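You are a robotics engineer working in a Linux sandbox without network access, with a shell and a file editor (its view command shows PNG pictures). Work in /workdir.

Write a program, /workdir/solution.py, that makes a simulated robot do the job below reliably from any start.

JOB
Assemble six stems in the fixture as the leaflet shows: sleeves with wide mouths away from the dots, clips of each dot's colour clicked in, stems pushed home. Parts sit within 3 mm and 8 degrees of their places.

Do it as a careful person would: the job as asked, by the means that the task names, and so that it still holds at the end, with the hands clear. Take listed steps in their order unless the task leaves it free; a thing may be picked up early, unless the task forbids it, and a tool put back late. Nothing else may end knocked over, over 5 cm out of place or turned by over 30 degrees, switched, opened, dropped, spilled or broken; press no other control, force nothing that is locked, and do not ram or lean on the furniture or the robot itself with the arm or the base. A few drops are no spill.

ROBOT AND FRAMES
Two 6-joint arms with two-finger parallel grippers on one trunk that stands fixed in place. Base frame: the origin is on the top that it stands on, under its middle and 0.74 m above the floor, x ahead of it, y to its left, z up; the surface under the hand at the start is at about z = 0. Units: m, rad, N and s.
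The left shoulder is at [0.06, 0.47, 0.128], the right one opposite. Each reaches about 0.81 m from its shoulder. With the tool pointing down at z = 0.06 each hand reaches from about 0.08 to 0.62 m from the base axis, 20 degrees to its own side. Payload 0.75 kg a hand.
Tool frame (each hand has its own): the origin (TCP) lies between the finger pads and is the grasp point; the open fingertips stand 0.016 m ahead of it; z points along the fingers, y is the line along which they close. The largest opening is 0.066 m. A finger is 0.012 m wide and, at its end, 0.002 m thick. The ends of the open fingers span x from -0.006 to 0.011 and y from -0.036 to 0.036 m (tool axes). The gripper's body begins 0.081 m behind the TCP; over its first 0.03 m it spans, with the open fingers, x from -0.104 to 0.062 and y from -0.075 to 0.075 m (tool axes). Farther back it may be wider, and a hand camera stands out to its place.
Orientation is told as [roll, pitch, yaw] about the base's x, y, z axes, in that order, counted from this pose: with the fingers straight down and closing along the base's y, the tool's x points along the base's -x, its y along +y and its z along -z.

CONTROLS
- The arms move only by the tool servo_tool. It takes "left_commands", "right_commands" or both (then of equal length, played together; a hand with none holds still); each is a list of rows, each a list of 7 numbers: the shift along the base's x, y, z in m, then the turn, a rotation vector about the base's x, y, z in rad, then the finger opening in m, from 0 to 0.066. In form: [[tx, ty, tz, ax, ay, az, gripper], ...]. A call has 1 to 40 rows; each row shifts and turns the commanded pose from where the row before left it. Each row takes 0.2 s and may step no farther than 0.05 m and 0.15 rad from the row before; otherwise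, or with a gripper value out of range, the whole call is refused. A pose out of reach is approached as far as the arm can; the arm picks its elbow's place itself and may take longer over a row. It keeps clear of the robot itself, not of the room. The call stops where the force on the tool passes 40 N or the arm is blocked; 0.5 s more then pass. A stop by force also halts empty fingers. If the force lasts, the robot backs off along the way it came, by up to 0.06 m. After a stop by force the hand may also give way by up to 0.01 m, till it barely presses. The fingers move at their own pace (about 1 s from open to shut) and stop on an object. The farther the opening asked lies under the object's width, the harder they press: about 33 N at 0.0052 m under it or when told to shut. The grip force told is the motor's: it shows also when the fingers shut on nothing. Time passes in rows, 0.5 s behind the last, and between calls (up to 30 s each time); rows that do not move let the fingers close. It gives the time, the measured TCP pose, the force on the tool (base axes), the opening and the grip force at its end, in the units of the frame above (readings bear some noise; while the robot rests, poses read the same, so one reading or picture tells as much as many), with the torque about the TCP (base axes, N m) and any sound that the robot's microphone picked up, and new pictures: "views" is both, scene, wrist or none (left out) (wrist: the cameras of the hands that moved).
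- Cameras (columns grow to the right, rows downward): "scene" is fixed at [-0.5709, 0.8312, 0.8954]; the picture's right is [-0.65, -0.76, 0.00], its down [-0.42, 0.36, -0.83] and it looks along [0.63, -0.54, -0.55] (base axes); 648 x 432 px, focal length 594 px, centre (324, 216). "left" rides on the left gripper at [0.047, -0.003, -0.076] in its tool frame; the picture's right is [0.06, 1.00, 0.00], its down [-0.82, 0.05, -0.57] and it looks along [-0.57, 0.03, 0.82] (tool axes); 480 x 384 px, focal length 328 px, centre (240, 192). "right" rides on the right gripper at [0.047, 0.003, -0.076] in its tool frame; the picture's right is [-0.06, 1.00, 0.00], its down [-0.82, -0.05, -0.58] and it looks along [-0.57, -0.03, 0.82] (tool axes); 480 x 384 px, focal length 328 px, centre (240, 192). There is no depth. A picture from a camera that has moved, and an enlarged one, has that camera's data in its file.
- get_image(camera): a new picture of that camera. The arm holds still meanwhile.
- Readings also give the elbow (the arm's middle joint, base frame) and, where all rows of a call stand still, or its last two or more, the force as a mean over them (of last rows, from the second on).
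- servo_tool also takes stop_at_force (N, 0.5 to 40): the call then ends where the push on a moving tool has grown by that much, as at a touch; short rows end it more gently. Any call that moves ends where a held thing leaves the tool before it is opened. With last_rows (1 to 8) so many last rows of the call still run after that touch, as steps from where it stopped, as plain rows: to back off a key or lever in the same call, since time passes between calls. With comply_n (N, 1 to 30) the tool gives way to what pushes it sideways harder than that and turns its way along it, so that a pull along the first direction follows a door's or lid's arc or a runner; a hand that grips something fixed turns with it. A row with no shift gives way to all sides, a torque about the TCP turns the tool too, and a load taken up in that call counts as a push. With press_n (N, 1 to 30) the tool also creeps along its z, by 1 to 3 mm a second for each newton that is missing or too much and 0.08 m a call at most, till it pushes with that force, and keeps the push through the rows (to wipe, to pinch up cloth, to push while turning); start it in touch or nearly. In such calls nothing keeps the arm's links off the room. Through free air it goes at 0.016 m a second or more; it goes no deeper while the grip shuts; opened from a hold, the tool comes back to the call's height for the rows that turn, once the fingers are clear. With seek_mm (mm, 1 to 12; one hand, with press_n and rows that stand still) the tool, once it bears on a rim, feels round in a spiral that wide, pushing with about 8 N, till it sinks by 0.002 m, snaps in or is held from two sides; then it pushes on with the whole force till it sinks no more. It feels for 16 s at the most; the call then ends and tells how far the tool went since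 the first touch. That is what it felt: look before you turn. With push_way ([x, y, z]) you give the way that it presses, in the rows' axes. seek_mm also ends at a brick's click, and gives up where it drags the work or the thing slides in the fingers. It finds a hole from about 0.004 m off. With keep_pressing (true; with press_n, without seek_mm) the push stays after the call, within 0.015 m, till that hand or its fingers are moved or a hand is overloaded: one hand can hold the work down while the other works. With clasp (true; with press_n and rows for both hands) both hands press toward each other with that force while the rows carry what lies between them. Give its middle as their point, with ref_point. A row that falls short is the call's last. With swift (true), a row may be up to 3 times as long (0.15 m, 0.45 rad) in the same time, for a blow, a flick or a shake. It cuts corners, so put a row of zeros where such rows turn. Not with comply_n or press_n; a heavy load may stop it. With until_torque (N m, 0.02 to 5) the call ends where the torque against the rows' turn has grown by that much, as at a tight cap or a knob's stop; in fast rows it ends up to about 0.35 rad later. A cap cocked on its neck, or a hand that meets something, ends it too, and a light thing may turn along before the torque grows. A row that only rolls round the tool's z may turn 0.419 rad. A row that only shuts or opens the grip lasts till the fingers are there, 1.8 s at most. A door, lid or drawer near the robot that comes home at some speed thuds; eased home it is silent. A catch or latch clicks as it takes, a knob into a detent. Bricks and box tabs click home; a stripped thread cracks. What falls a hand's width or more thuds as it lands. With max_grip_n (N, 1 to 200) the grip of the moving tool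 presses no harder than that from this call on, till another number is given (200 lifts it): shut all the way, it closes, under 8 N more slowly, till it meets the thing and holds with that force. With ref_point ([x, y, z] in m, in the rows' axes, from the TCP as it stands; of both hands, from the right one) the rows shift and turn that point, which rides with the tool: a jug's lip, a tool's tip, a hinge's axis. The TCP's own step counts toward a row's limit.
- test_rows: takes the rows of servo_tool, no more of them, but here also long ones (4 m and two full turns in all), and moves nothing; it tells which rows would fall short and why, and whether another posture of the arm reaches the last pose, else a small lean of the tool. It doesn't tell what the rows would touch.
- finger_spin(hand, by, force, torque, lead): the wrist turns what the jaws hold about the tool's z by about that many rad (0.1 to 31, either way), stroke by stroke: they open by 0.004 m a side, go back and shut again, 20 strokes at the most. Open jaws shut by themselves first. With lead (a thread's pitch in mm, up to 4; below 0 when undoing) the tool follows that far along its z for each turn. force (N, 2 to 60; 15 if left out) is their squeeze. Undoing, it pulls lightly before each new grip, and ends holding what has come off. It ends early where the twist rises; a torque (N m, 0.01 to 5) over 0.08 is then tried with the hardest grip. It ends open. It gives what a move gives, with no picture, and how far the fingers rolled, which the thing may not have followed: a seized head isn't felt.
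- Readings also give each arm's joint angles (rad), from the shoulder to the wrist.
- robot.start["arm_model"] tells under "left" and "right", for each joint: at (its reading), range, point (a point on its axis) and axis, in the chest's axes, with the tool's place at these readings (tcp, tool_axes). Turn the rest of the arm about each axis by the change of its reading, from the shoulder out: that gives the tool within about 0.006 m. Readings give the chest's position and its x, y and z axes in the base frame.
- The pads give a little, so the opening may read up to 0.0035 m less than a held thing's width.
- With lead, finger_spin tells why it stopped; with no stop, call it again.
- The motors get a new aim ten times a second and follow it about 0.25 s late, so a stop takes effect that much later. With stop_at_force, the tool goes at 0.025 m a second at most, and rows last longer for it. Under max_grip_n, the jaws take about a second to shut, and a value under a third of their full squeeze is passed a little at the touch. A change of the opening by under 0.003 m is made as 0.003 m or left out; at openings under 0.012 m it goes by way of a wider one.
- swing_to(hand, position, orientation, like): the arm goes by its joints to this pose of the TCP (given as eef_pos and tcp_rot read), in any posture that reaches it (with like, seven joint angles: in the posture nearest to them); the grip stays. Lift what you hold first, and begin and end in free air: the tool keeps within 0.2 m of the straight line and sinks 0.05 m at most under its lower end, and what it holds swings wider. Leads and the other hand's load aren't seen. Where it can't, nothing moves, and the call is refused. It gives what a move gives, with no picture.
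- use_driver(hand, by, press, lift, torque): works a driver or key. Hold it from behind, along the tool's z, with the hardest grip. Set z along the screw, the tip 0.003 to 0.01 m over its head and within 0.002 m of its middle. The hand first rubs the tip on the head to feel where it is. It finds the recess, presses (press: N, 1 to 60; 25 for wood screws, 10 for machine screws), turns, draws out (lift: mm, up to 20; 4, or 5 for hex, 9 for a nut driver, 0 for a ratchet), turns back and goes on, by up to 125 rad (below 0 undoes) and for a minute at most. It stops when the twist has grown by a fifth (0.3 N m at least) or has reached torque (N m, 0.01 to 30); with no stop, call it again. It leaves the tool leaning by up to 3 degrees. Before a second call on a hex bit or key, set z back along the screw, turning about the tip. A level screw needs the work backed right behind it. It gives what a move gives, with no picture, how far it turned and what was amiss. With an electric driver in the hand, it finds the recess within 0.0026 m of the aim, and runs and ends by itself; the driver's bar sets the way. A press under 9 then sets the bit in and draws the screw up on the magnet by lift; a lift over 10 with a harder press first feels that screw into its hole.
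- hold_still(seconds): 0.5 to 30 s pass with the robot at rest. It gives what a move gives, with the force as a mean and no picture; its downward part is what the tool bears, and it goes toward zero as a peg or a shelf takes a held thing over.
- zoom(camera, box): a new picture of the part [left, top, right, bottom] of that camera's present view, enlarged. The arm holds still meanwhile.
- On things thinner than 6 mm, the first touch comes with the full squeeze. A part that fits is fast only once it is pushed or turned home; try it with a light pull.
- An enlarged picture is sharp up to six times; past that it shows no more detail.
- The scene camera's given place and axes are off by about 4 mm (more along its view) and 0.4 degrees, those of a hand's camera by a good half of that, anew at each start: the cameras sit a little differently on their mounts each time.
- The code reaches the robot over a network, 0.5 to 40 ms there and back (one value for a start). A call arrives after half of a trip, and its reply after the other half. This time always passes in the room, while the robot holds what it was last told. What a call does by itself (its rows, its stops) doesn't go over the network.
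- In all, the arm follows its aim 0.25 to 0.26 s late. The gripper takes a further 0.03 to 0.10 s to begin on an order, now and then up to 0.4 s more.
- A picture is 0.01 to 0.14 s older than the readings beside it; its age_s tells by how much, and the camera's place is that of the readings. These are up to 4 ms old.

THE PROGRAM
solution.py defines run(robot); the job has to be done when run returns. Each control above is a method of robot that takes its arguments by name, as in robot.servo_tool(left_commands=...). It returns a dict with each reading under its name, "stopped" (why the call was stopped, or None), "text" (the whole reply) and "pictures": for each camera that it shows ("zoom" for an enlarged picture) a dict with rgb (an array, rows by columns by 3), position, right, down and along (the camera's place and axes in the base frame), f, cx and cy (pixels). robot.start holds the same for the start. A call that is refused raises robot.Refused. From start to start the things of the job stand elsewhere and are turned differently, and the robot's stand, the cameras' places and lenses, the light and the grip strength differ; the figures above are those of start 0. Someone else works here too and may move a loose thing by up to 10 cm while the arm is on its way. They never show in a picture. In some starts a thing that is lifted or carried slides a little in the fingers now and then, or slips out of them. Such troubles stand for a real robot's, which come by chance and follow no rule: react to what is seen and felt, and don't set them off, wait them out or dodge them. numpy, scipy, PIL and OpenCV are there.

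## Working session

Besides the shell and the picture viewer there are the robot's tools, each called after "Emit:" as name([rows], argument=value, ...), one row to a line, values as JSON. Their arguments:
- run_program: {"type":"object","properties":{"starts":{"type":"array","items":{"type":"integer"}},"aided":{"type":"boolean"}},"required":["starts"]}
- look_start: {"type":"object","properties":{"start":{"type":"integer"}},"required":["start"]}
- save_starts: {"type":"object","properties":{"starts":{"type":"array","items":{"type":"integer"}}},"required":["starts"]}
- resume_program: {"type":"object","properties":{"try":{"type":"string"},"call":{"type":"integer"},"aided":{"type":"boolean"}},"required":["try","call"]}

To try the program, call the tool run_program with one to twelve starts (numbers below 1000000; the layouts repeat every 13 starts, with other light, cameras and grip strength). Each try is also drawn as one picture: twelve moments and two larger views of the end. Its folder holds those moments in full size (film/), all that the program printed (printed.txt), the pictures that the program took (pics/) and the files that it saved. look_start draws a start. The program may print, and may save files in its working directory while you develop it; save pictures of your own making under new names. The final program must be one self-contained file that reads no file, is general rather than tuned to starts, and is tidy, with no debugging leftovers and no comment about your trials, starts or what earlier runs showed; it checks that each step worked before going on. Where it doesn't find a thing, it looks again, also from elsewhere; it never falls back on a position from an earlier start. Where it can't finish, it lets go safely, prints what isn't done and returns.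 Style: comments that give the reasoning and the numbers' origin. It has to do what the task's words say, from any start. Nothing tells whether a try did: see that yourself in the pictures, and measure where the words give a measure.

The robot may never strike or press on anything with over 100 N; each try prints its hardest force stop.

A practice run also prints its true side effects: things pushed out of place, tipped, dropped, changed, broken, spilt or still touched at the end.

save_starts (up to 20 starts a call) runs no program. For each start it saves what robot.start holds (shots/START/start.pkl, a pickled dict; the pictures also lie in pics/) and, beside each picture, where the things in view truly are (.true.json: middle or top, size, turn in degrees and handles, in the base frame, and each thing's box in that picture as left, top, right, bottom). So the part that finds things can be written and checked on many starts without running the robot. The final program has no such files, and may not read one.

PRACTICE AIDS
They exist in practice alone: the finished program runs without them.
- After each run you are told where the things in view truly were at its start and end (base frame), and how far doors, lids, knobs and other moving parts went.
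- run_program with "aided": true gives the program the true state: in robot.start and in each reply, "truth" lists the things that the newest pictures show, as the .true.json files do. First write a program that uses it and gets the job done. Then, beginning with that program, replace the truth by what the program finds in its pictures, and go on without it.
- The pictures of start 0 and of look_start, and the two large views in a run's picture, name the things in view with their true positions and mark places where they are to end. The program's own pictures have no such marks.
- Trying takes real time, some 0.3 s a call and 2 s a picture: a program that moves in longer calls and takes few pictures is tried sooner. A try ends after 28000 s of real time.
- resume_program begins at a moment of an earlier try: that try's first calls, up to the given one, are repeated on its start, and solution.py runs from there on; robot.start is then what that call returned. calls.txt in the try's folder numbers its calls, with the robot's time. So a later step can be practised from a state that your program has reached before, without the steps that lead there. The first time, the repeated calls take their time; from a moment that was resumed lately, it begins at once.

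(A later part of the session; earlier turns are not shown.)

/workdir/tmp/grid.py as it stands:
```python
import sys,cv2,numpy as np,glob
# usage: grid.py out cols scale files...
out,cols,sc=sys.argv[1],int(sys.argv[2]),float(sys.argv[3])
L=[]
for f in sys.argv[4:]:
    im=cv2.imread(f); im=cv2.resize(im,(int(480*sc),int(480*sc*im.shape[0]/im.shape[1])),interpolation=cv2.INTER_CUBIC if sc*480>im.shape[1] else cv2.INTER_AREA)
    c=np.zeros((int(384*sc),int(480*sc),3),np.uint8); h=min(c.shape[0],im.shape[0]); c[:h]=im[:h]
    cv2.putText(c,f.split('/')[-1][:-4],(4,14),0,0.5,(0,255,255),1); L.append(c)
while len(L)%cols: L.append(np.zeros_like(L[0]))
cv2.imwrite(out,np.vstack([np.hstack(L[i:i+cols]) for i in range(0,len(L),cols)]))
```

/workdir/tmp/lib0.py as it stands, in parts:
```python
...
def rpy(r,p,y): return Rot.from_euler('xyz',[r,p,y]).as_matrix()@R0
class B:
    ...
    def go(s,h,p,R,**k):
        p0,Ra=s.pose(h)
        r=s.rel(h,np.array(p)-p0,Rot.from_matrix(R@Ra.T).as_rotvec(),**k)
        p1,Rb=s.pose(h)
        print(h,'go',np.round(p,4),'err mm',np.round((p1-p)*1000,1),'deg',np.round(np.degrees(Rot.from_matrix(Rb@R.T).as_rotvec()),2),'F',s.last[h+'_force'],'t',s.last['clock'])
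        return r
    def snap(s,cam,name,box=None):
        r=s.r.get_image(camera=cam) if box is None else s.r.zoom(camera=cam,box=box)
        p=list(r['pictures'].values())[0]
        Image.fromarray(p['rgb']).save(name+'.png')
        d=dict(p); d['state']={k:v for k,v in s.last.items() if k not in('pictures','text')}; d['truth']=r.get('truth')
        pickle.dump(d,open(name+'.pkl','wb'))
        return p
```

View /workdir/tmp/a.png

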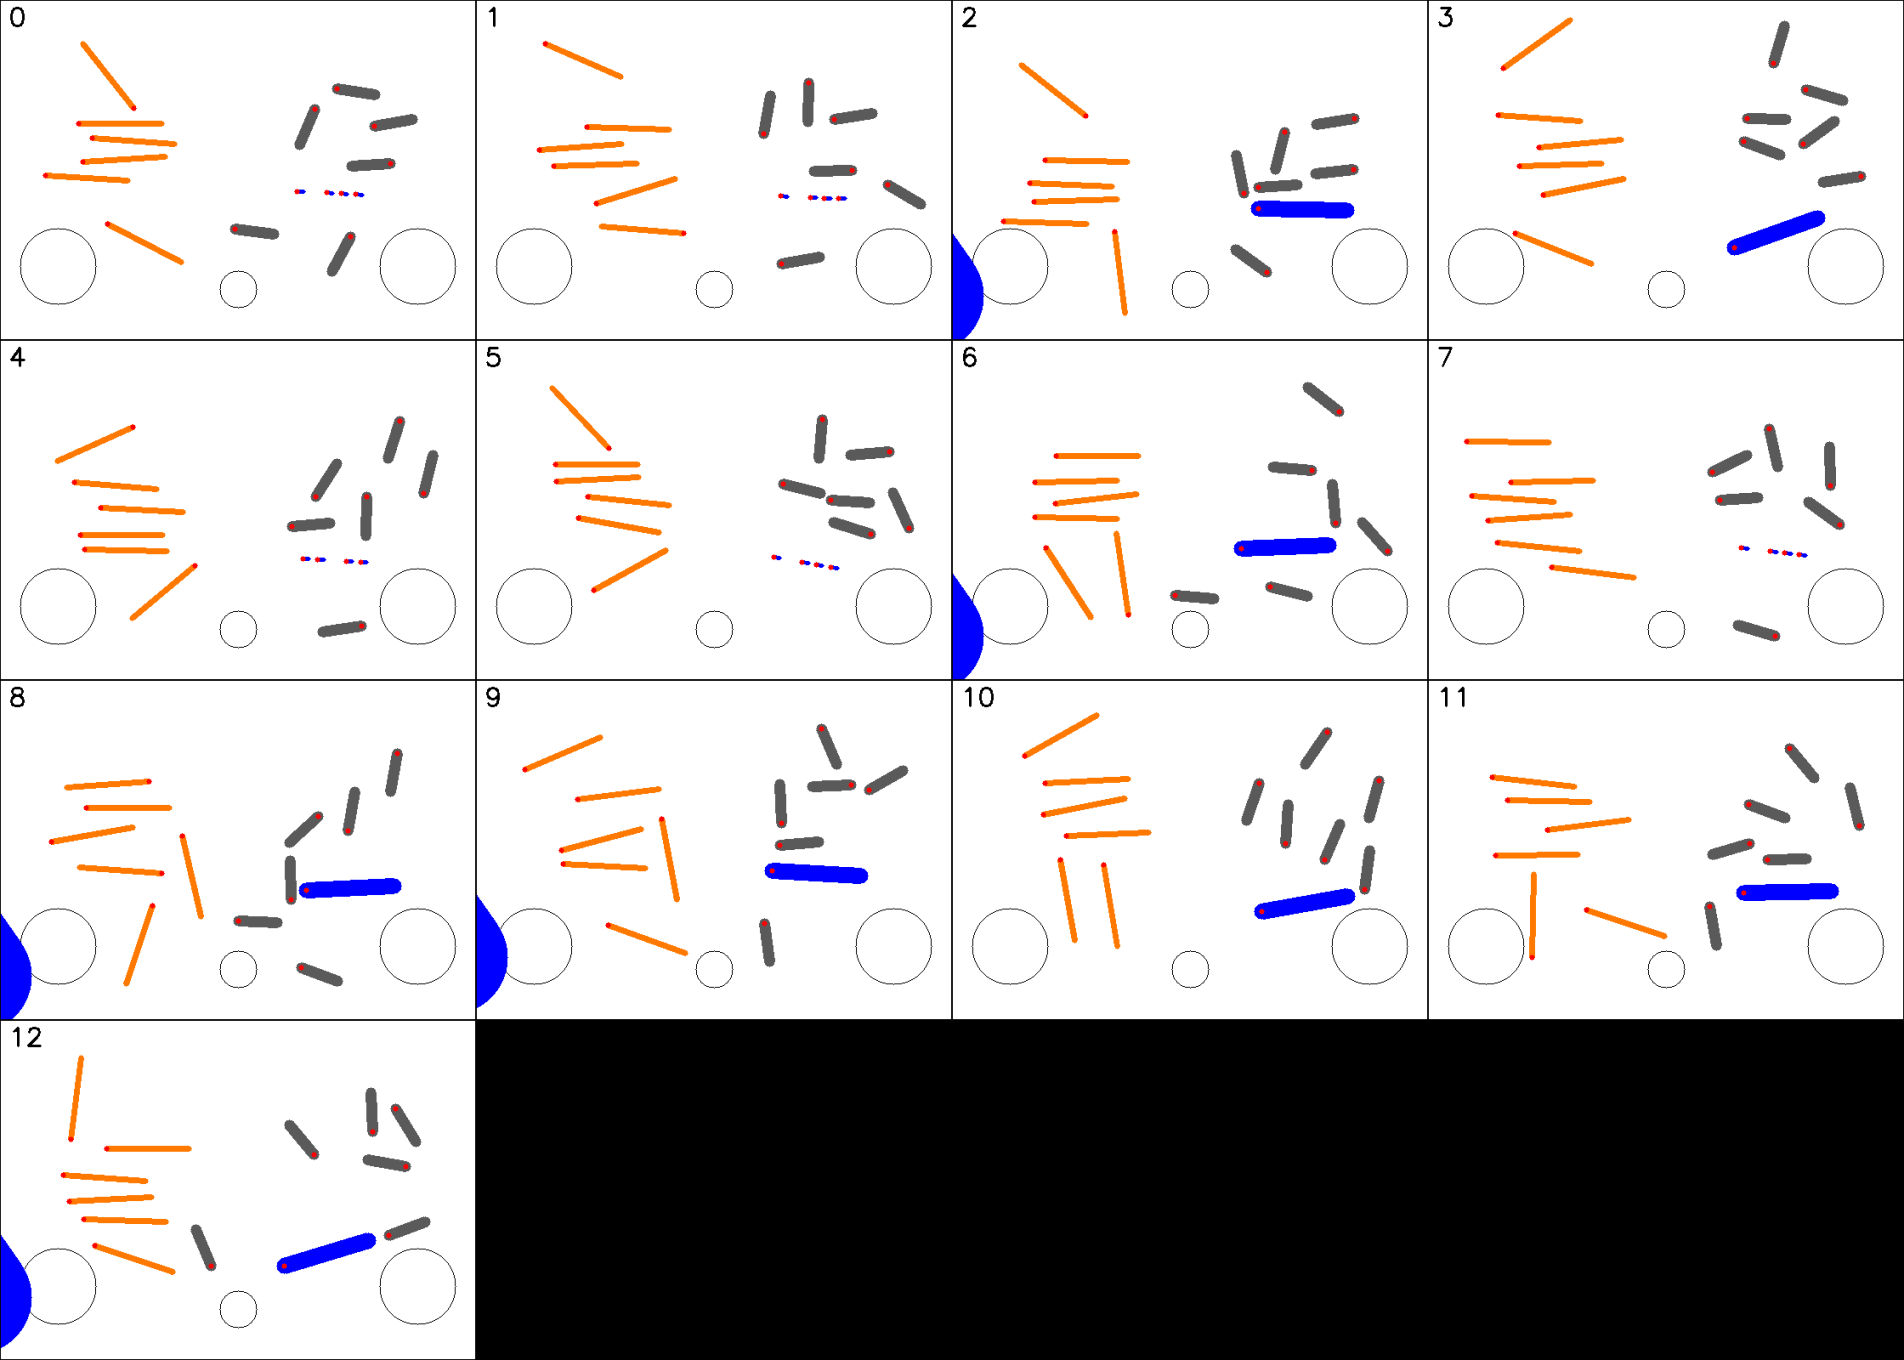

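```bash
cd /workdir; cat > tmp/dots0.py <<'E'
import cv2,numpy as np,json
d='runs/002_start7/pics/007_zoom'
im=cv2.imread(d+'.png'); c=json.load(open(d+'.json'))
def bp(u,v,z):
    r=np.array(c['along'])+np.array(c['right'])*(u-c['cx'])/c['f']+np.array(c['down'])*(v-c['cy'])/c['f']
    p=np.array(c['position']); return p+r*(z-p[2])/r[2]
for uv in [(277,62),(316,100),(358,140),(402,182),(446,225),(493,270),(105,130),(280,24),(550,279),(371,413)]:
    print(uv,bp(*uv,0.01).round(4))
E
python3 tmp/dots0.py
```

```text
(277, 62) [ 0.4293 -0.0686  0.01  ]
(316, 100) [ 0.3825 -0.0682  0.01  ]
(358, 140) [ 0.3345 -0.0684  0.01  ]
(402, 182) [ 0.2859 -0.0685  0.01  ]
(446, 225) [ 0.2384 -0.0681  0.01  ]
(493, 270) [ 0.1901 -0.0681  0.01  ]
(105, 130) [0.4604 0.0719 0.01  ]
(280, 24) [ 0.457  -0.0945  0.01  ]
(550, 279) [ 0.1597 -0.094   0.01  ]
(371, 413) [0.1614 0.0713 0.01  ]
```

```bash
cd /workdir; cat >> tmp/lib0.py <<'E'
    def look(s,h,target,dist,yaw,elev):
        # camera at dist from target, looking along heading yaw, elev below the horizon
        R=rpy(0,0,yaw)@Rot.from_rotvec([0,1,0]).as_matrix()*0
        pitch=np.radians(elev-55.2)
        R=rpy(0,pitch,yaw)
        al=R@np.array([-0.57,0,0.82]); al/=np.linalg.norm(al)
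        p=np.array(target)-al*dist-R@np.array([0.047,0,-0.076])
        s.go(h,p,R); 
        return p
E
cat tmp/lib0.py > solution.py; cat >> solution.py <<'E'
def run(robot):
    b=B(robot); t=time.time()
    d=np.radians
    k=0
    b.go('right',[0.25,-0.3,0.25],rpy(0,0,d(90)))
    for tg,dist,yaw,el in [([0.31,0.04,0.02],0.36,90,80),([0.24,0.02,0.02],0.22,90,85),([0.24,0.02,0.02],0.22,90,55),([0.22,0.0,0.02],0.2,90,35),([0.24,0.0,0.02],0.22,45,55),([0.25,0.0,0.02],0.22,135,55),([0.3,0.0,0.02],0.25,0,60)]:
        b.look('right',tg,dist,d(yaw),el)
        b.snap('right',f'fr{k}'); b.snap('right',f'fr{k}z',[120,0,360,192]); b.snap('right',f'fr{k}y',[120,150,360,342]); k+=1
    b.go('right',[0.25,-0.25,0.25],rpy(0,0,d(90)))
    k=0
    b.go('left',[0.3,0.25,0.25],rpy(0,0,d(-90)))
    for tg,dist,yaw,el in [([0.31,-0.04,0.02],0.36,-90,80),([0.24,-0.02,0.02],0.22,-90,85),([0.24,-0.02,0.02],0.22,-90,55),([0.22,0.0,0.02],0.22,-90,30),([0.24,0.0,0.02],0.22,-45,55),([0.25,0.0,0.02],0.22,-135,55),([0.25,0.0,0.02],0.22,0,50)]:
        b.look('left',tg,dist,d(yaw),el)
        b.snap('left',f'fl{k}'); b.snap('left',f'fl{k}z',[120,0,360,192]); b.snap('left',f'fl{k}y',[120,150,360,342]); k+=1
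    b.go('left',[0.25,0.25,0.2],rpy(0,0,d(-90)))
    k=0
    for tg,dist,yaw,el in [([0.147,0.191,0.006],0.3,-7,88),([0.158,0.28,0.006],0.15,-7,88),([0.158,0.28,0.006],0.16,-7,30),([0.158,0.28,0.006],0.15,-97,55),([0.147,0.191,0.006],0.3,-97,88)]:
        b.look('left',tg,dist,d(yaw),el)
        b.snap('left',f'st{k}'); b.snap('left',f'st{k}z',[160,128,320,256]); k+=1
    b.go('left',[0.35,0.35,0.25],rpy(0,0,d(-0)))
    k=0
    for tg,dist,yaw,el in [([0.34,-0.191,0.013],0.2,93,88),([0.34,-0.191,0.013],0.2,3,88),([0.34,-0.191,0.013],0.2,3,30),([0.34,-0.191,0.013],0.2,93,30),([0.473,-0.281,0.013],0.2,12,40),([0.426,-0.428,0.013],0.2,1,35)]:
        b.look('right',tg,dist,d(yaw),el)
        b.snap('right',f'sl{k}'); b.snap('right',f'sl{k}z',[130,104,350,280]); k+=1
    k=0
    for tg,dist,yaw,el in [([0.207,-0.243,0.02],0.15,84,88),([0.207,-0.243,0.02],0.15,84,55),([0.207,-0.243,0.02],0.16,-6,30),([0.207,-0.243,0.02],0.15,40,50)]:
        b.look('right',tg,dist,d(yaw),el)
        b.snap('right',f'cl{k}'); b.snap('right',f'cl{k}z',[180,144,300,240]); k+=1
    print(time.time()-t)
E
```

```text
(no output)
```

Emit:
run_program(starts=[7], aided=true)

```text
start 7: the program ran to its end; ended at 89 s after 106 calls; force stops 0; side effects: none; picture: runs/005_start7/film.png
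truly, at the start (base frame, m): large grey sleeve middle [0.34, -0.191, 0.013], turned -87.0 degrees; thick orange stem middle [0.214, 0.333, 0.006], turned -96.0 degrees; large grey sleeve middle [0.303, -0.414, 0.013], turned 54.0 degrees; thick orange stem middle [0.147, 0.191, 0.006], turned -97.0 degrees; large grey sleeve middle [0.426, -0.428, 0.013], turned 1.0 degrees; thick orange stem middle [0.291, 0.358, 0.006], turned -86.0 degrees; large grey sleeve middle [-0.004, -0.236, 0.013], turned 74.0 degrees; thick orange stem middle [0.34, 0.399, 0.006], turned -94.0 degrees; large grey sleeve middle [0.432, -0.166, 0.013], turned -64.0 degrees; thick orange stem middle [0.385, 0.297, 0.006], turned -89.0 degrees; large grey sleeve middle [0.473, -0.281, 0.013], turned -168.0 degrees; thick orange stem middle [0.489, 0.413, 0.006], turned -91.0 degrees; red clip middle [0.211, -0.205, 0.02], turned -96.0 degrees; blue clip middle [0.203, -0.281, 0.02], turned -96.0 degrees; green clip middle [0.194, -0.357, 0.02], turned -96.0 degrees; blue clip middle [0.198, -0.319, 0.02], turned -96.0 degrees
truly, at the end (base frame, m): large grey sleeve middle [0.34, -0.191, 0.013], turned -87.0 degrees; thick orange stem middle [0.214, 0.333, 0.006], turned -96.0 degrees; large grey sleeve middle [0.303, -0.414, 0.013], turned 54.0 degrees; thick orange stem middle [0.147, 0.191, 0.006], turned -97.0 degrees; large grey sleeve middle [0.426, -0.428, 0.013], turned 1.0 degrees; thick orange stem middle [0.291, 0.358, 0.006], turned -86.0 degrees; large grey sleeve middle [-0.004, -0.236, 0.013], turned 74.0 degrees; thick orange stem middle [0.34, 0.399, 0.006], turned -94.0 degrees; large grey sleeve middle [0.432, -0.166, 0.013], turned -64.0 degrees; thick orange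 stem middle [0.385, 0.297, 0.006], turned -89.0 degrees; large grey sleeve middle [0.473, -0.281, 0.013], turned -168.0 degrees; thick orange stem middle [0.489, 0.413, 0.006], turned -91.0 degrees; red clip middle [0.211, -0.205, 0.02], turned -96.0 degrees; blue clip middle [0.203, -0.281, 0.02], turned -96.0 degrees; green clip middle [0.194, -0.357, 0.02], turned -96.0 degrees; blue clip middle [0.198, -0.319, 0.02], turned -96.0 degrees
6.4, 12.2, -8.6] t 29.1
left go [ 0.24   -0.0038  0.1499] err mm [42.5 71.7 78. ] deg [-9.69  0.34 -0.86] F [-5.6, 14.1, -6.6] t 30.4
left go [0.24   0.0589 0.1244] err mm [ 4.3  1.1 -5.4] deg [ 0.77 -0.17  0.5 ] F [4.5, -8.6, -0.5] t 31.8
left go [0.22   0.1156 0.0812] err mm [-4.9 -1.7  6.7] deg [-0.53  0.26  0.15] F [2.7, -5.2, -0.2] t 33.5
left go [0.1842 0.0558 0.1244] err mm [ 0.8  5.3 -0.6] deg [ 0.55 -0.99 -0.08] F [-2.6, 8.3, -2.2] t 35.9
left go [0.3058 0.0558 0.1244] err mm [-5.3 -4.6 -1.2] deg [0.75 1.6  0.23] F [-5.4, 8.4, -1.8] t 39.7
left go [0.1623 0.     0.1171] err mm [25.8 10.6  1.8] deg [  3.15   0.65 -19.98] F [-1.6, 10.3, -2.7] t 44.1
left go [0.25 0.25 0.2 ] err mm [-1.1 -5.8  3.1] deg [-0.23  1.66  0.39] F [3.2, -5.0, 2.3] t 47.2
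left go [0.1349 0.1925 0.2165] err mm [2.3 1.9 3.7] deg [ 0.58 -0.79 -0.53] F [1.5, -0.6, 2.9] t 50.3
left go [0.1511 0.2808 0.0666] err mm [-3.3 -2.3  2.5] deg [-0.   -0.03 -0.1 ] F [1.2, -1.9, 2.5] t 52.0
left go [0.0948 0.2878 0.0372] err mm [21.4 -1.1 10.1] deg [ 2.88 21.63  0.36] F [1.7, -5.1, -0.7] t 54.2
left go [0.1627 0.3185 0.053 ] err mm [-5.   4.  -2.3] deg [ 0.38  1.45 -0.18] F [-2.9, 2.8, -2.5] t 57.7
left go [0.1485 0.2031 0.2165] err mm [  7.5  13.2 -21.8] deg [-3.59  1.01 -0.36] F [-0.9, 6.4, -2.4] t 59.7
left go [0.35 0.35 0.25] err mm [-6.3 -4.4 -2.9] deg [ 1.6   0.69 -0.01] F [-3.2, 1.5, -4.6] t 63.4
right go [ 0.3405 -0.1996  0.1235] err mm [-1.8 -5.1  1.1] deg [0.45 0.56 0.4 ] F [-4.2, -7.2, -1.7] t 65.0
right go [ 0.3314 -0.1915  0.1235] err mm [ 2.   4.4 -6.9] deg [-2.14  0.62  0.84] F [8.7, 6.7, -0.1] t 68.5
right go [ 0.2418 -0.1961  0.0642] err mm [-1.5 -2.4  5.2] deg [ 0.12 -0.29 -0.03] F [2.3, 5.7, -1.2] t 71.1
right go [ 0.3451 -0.2892  0.0642] err mm [-4.8  1.7  1.3] deg [0.43 2.19 0.17] F [-6.0, 0.1, -0.6] t 74.6
right go [ 0.387  -0.2993  0.0805] err mm [ 2.1 -4.3 -1.9] deg [-1.12  0.47  0.46] F [-4.8, -3.5, -1.4] t 77.8
right go [ 0.3325 -0.4296  0.0726] err mm [3.1 3.4 3.1] deg [-0.21 -0.09 -0.16] F [5.1, 2.2, 0.3] t 79.3
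right go [ 0.2063 -0.2499  0.0806] err mm [ 1.  -3.8 -0.8] deg [ 0.36  0.4  -0.8 ] F [-2.5, -6.0, -0.6] t 82.9
right go [ 0.2029 -0.2816  0.067 ] err mm [-0.4  4.4  0.8] deg [-0.51 -0.18  0.4 ] F [2.7, 4.8, -0.3] t 84.7
right go [ 0.1437 -0.2363  0.0512] err mm [ 24.4 -17.4   8.4] deg [-7.1   7.74 33.93] F [1.2, 0.2, 1.9] t 87.4
right go [ 0.1743 -0.2705  0.0635] err mm [-3.6 -3.8 -5.1] deg [-0.54  0.2  -0.15] F [-1.0, -0.1, -3.4] t 88.8
51.1801643371582
```

```bash
cd /workdir; d=runs/005_start7; head -12 $d/printed.txt;  python3 tmp/grid.py tmp/a.png 4 1 $d/f[rl]?.png
```

```text
right go [ 0.25 -0.3   0.25] err mm [ 1.3 -1.   1.5] deg [ 0.29  0.4  -0.5 ] F [0.5, -0.7, 2.8] t 3.3
right go [ 0.31   -0.0118  0.2858] err mm [-18.4 -90.8 -18.9] deg [7.38 0.79 0.41] F [-4.9, -11.5, -7.2] t 5.1
right go [0.24   0.0038 0.1499] err mm [ 35.2 -77.8  84. ] deg [9.34 0.33 0.69] F [-5.4, -13.3, -5.7] t 6.3
right go [ 0.24   -0.0589  0.1244] err mm [ 0.6 -2.2 -5.3] deg [-1.17  0.24 -0.62] F [5.4, 8.8, 0.8] t 8.1
right go [ 0.22   -0.0935  0.0796] err mm [-1.8  1.2  3.8] deg [0.31 0.   0.01] F [3.1, 6.7, -0.8] t 9.7
right go [ 0.1842 -0.0558  0.1244] err mm [ 1.9 -5.2  2.4] deg [-0.5  -1.36  0.31] F [-1.1, -7.8, -0.9] t 12.2
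right go [ 0.3058 -0.0558  0.1244] err mm [-3.5  2.8 -2.1] deg [-0.78  1.72 -0.4 ] F [-5.7, -8.3, -2.2] t 15.8
right go [0.2155 0.     0.1568] err mm [ 5.4 -0.7 -1.1] deg [-2.68 -0.22  0.22] F [-3.0, -11.3, -3.5] t 20.7
right go [ 0.25 -0.25  0.25] err mm [-0.2  6.2  2.5] deg [-0.57  1.89  0.  ] F [3.2, 5.4, 2.8] t 24.3
left go [0.3  0.25 0.25] err mm [-1.1  3.4 -1.3] deg [-0.    0.52  0.91] F [-4.1, 4.8, -3.1] t 27.6
left go [0.31   0.0118 0.2858] err mm [ -3.5  88.6 -15.9] deg [-9.61  0.24 -0.92] F [-6.4, 12.2, -8.6] t 29.1
left go [ 0.24   -0.0038  0.1499] err mm [42.5 71.7 78. ] deg [-9.69  0.34 -0.86] F [-5.6, 14.1, -6.6] t 30.4
```

View /workdir/tmp/a.png

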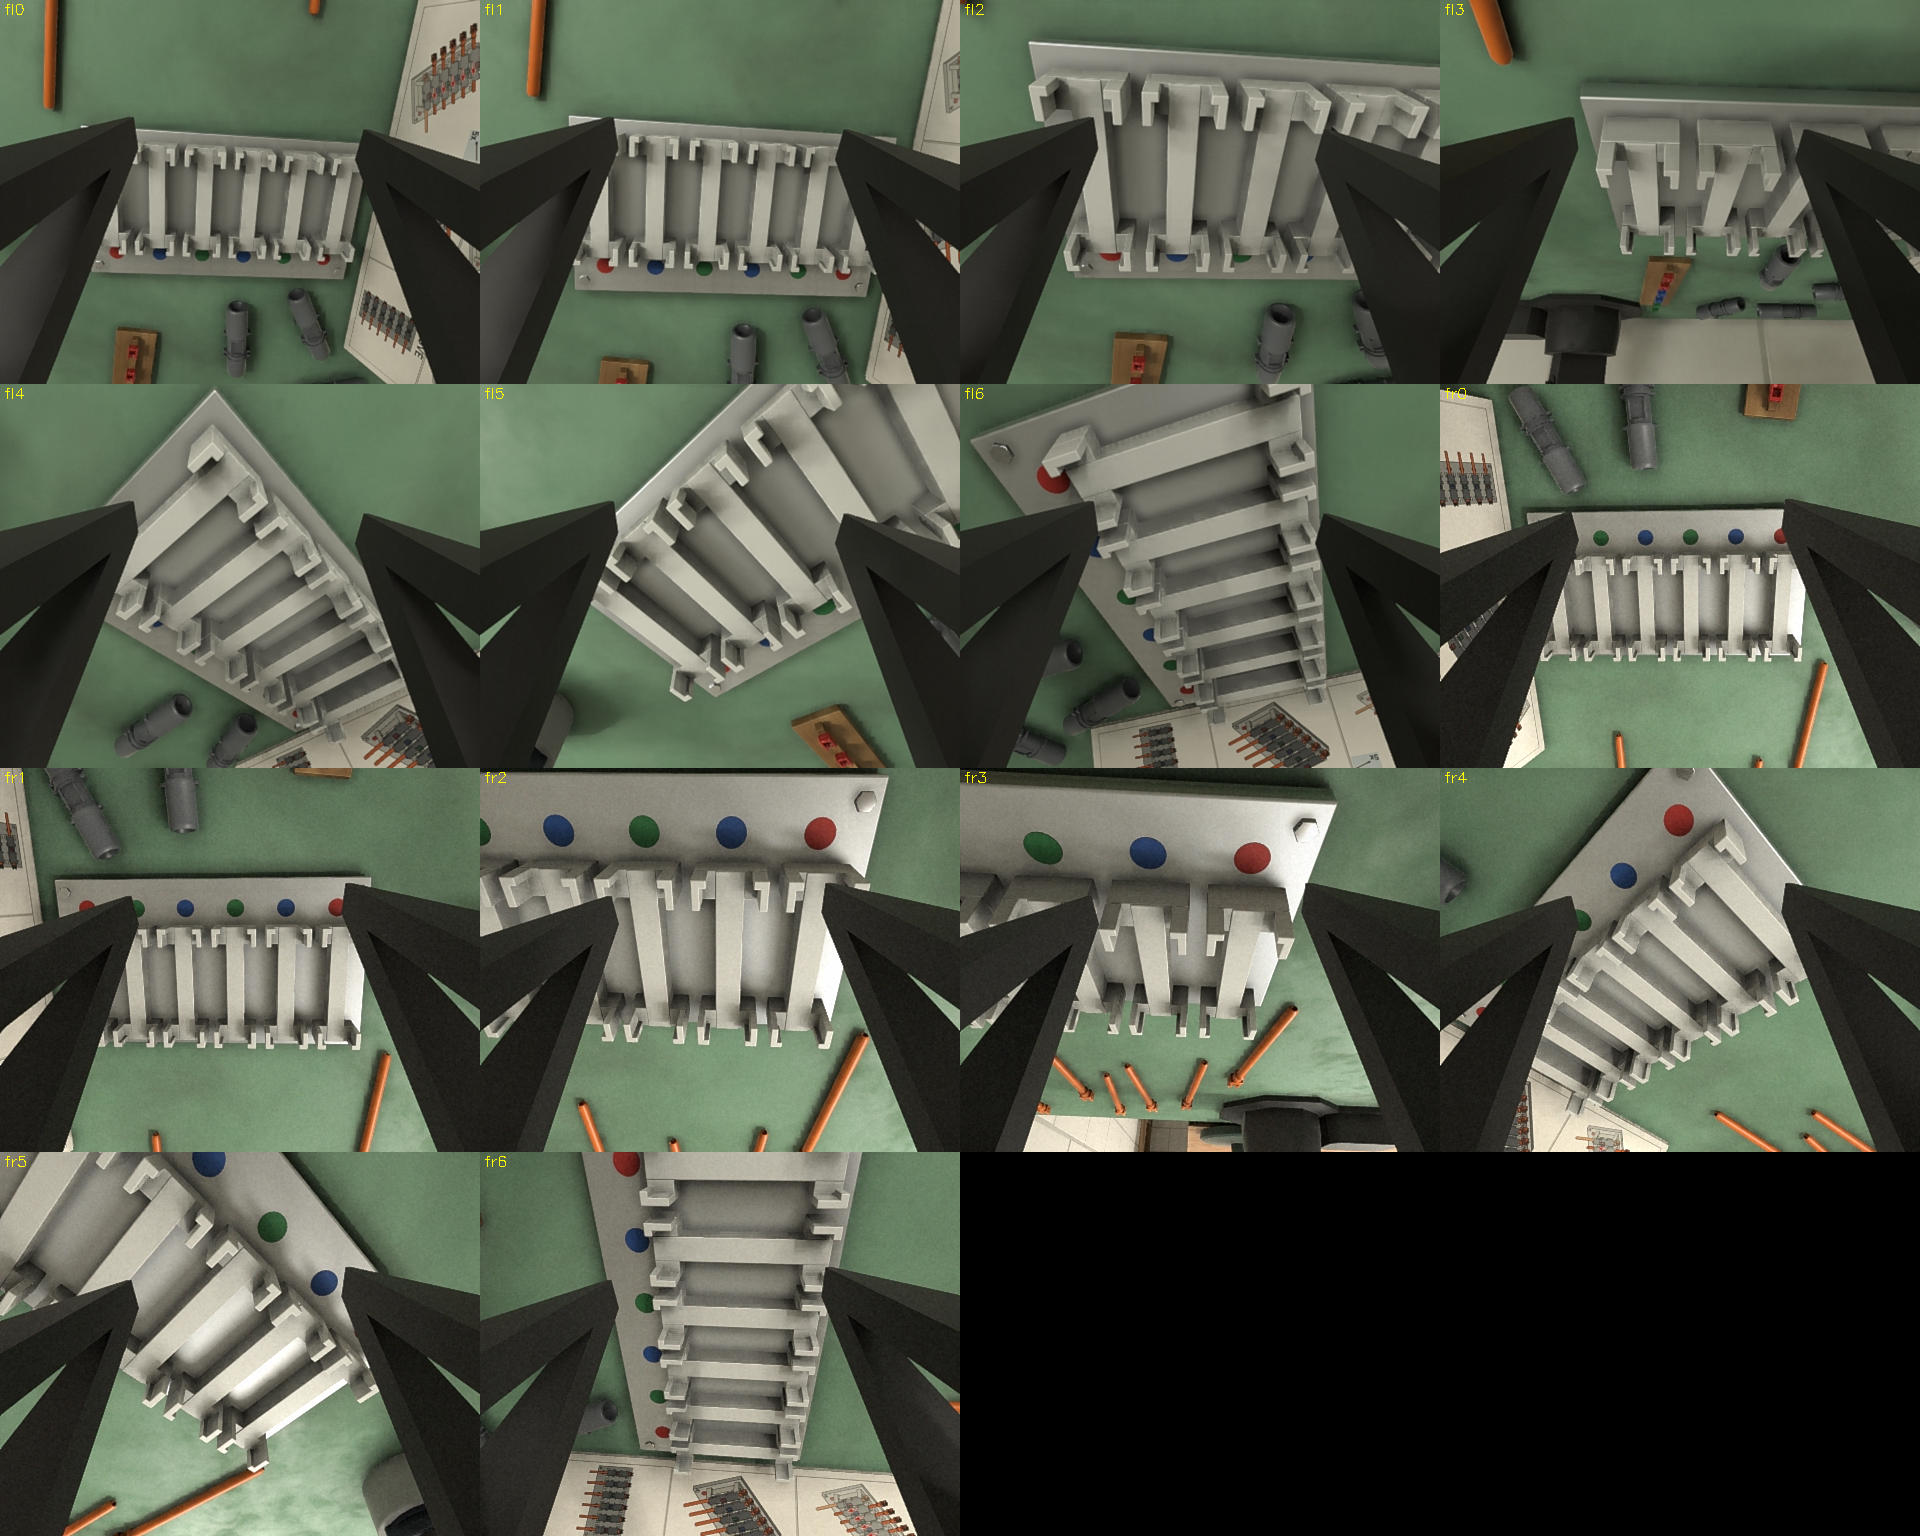

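```bash
cd /workdir; d=runs/005_start7; python3 tmp/grid.py tmp/a.png 3 1.3 $d/fl2z.png $d/fl3z.png $d/fl3y.png $d/fl4z.png $d/fr2z.png $d/fr2y.png; python3 tmp/grid.py tmp/b.png 4 1 $d/sl?z.png $d/st[1-3]z.png $d/cl[013]z.png
```

```text
(no output)
```

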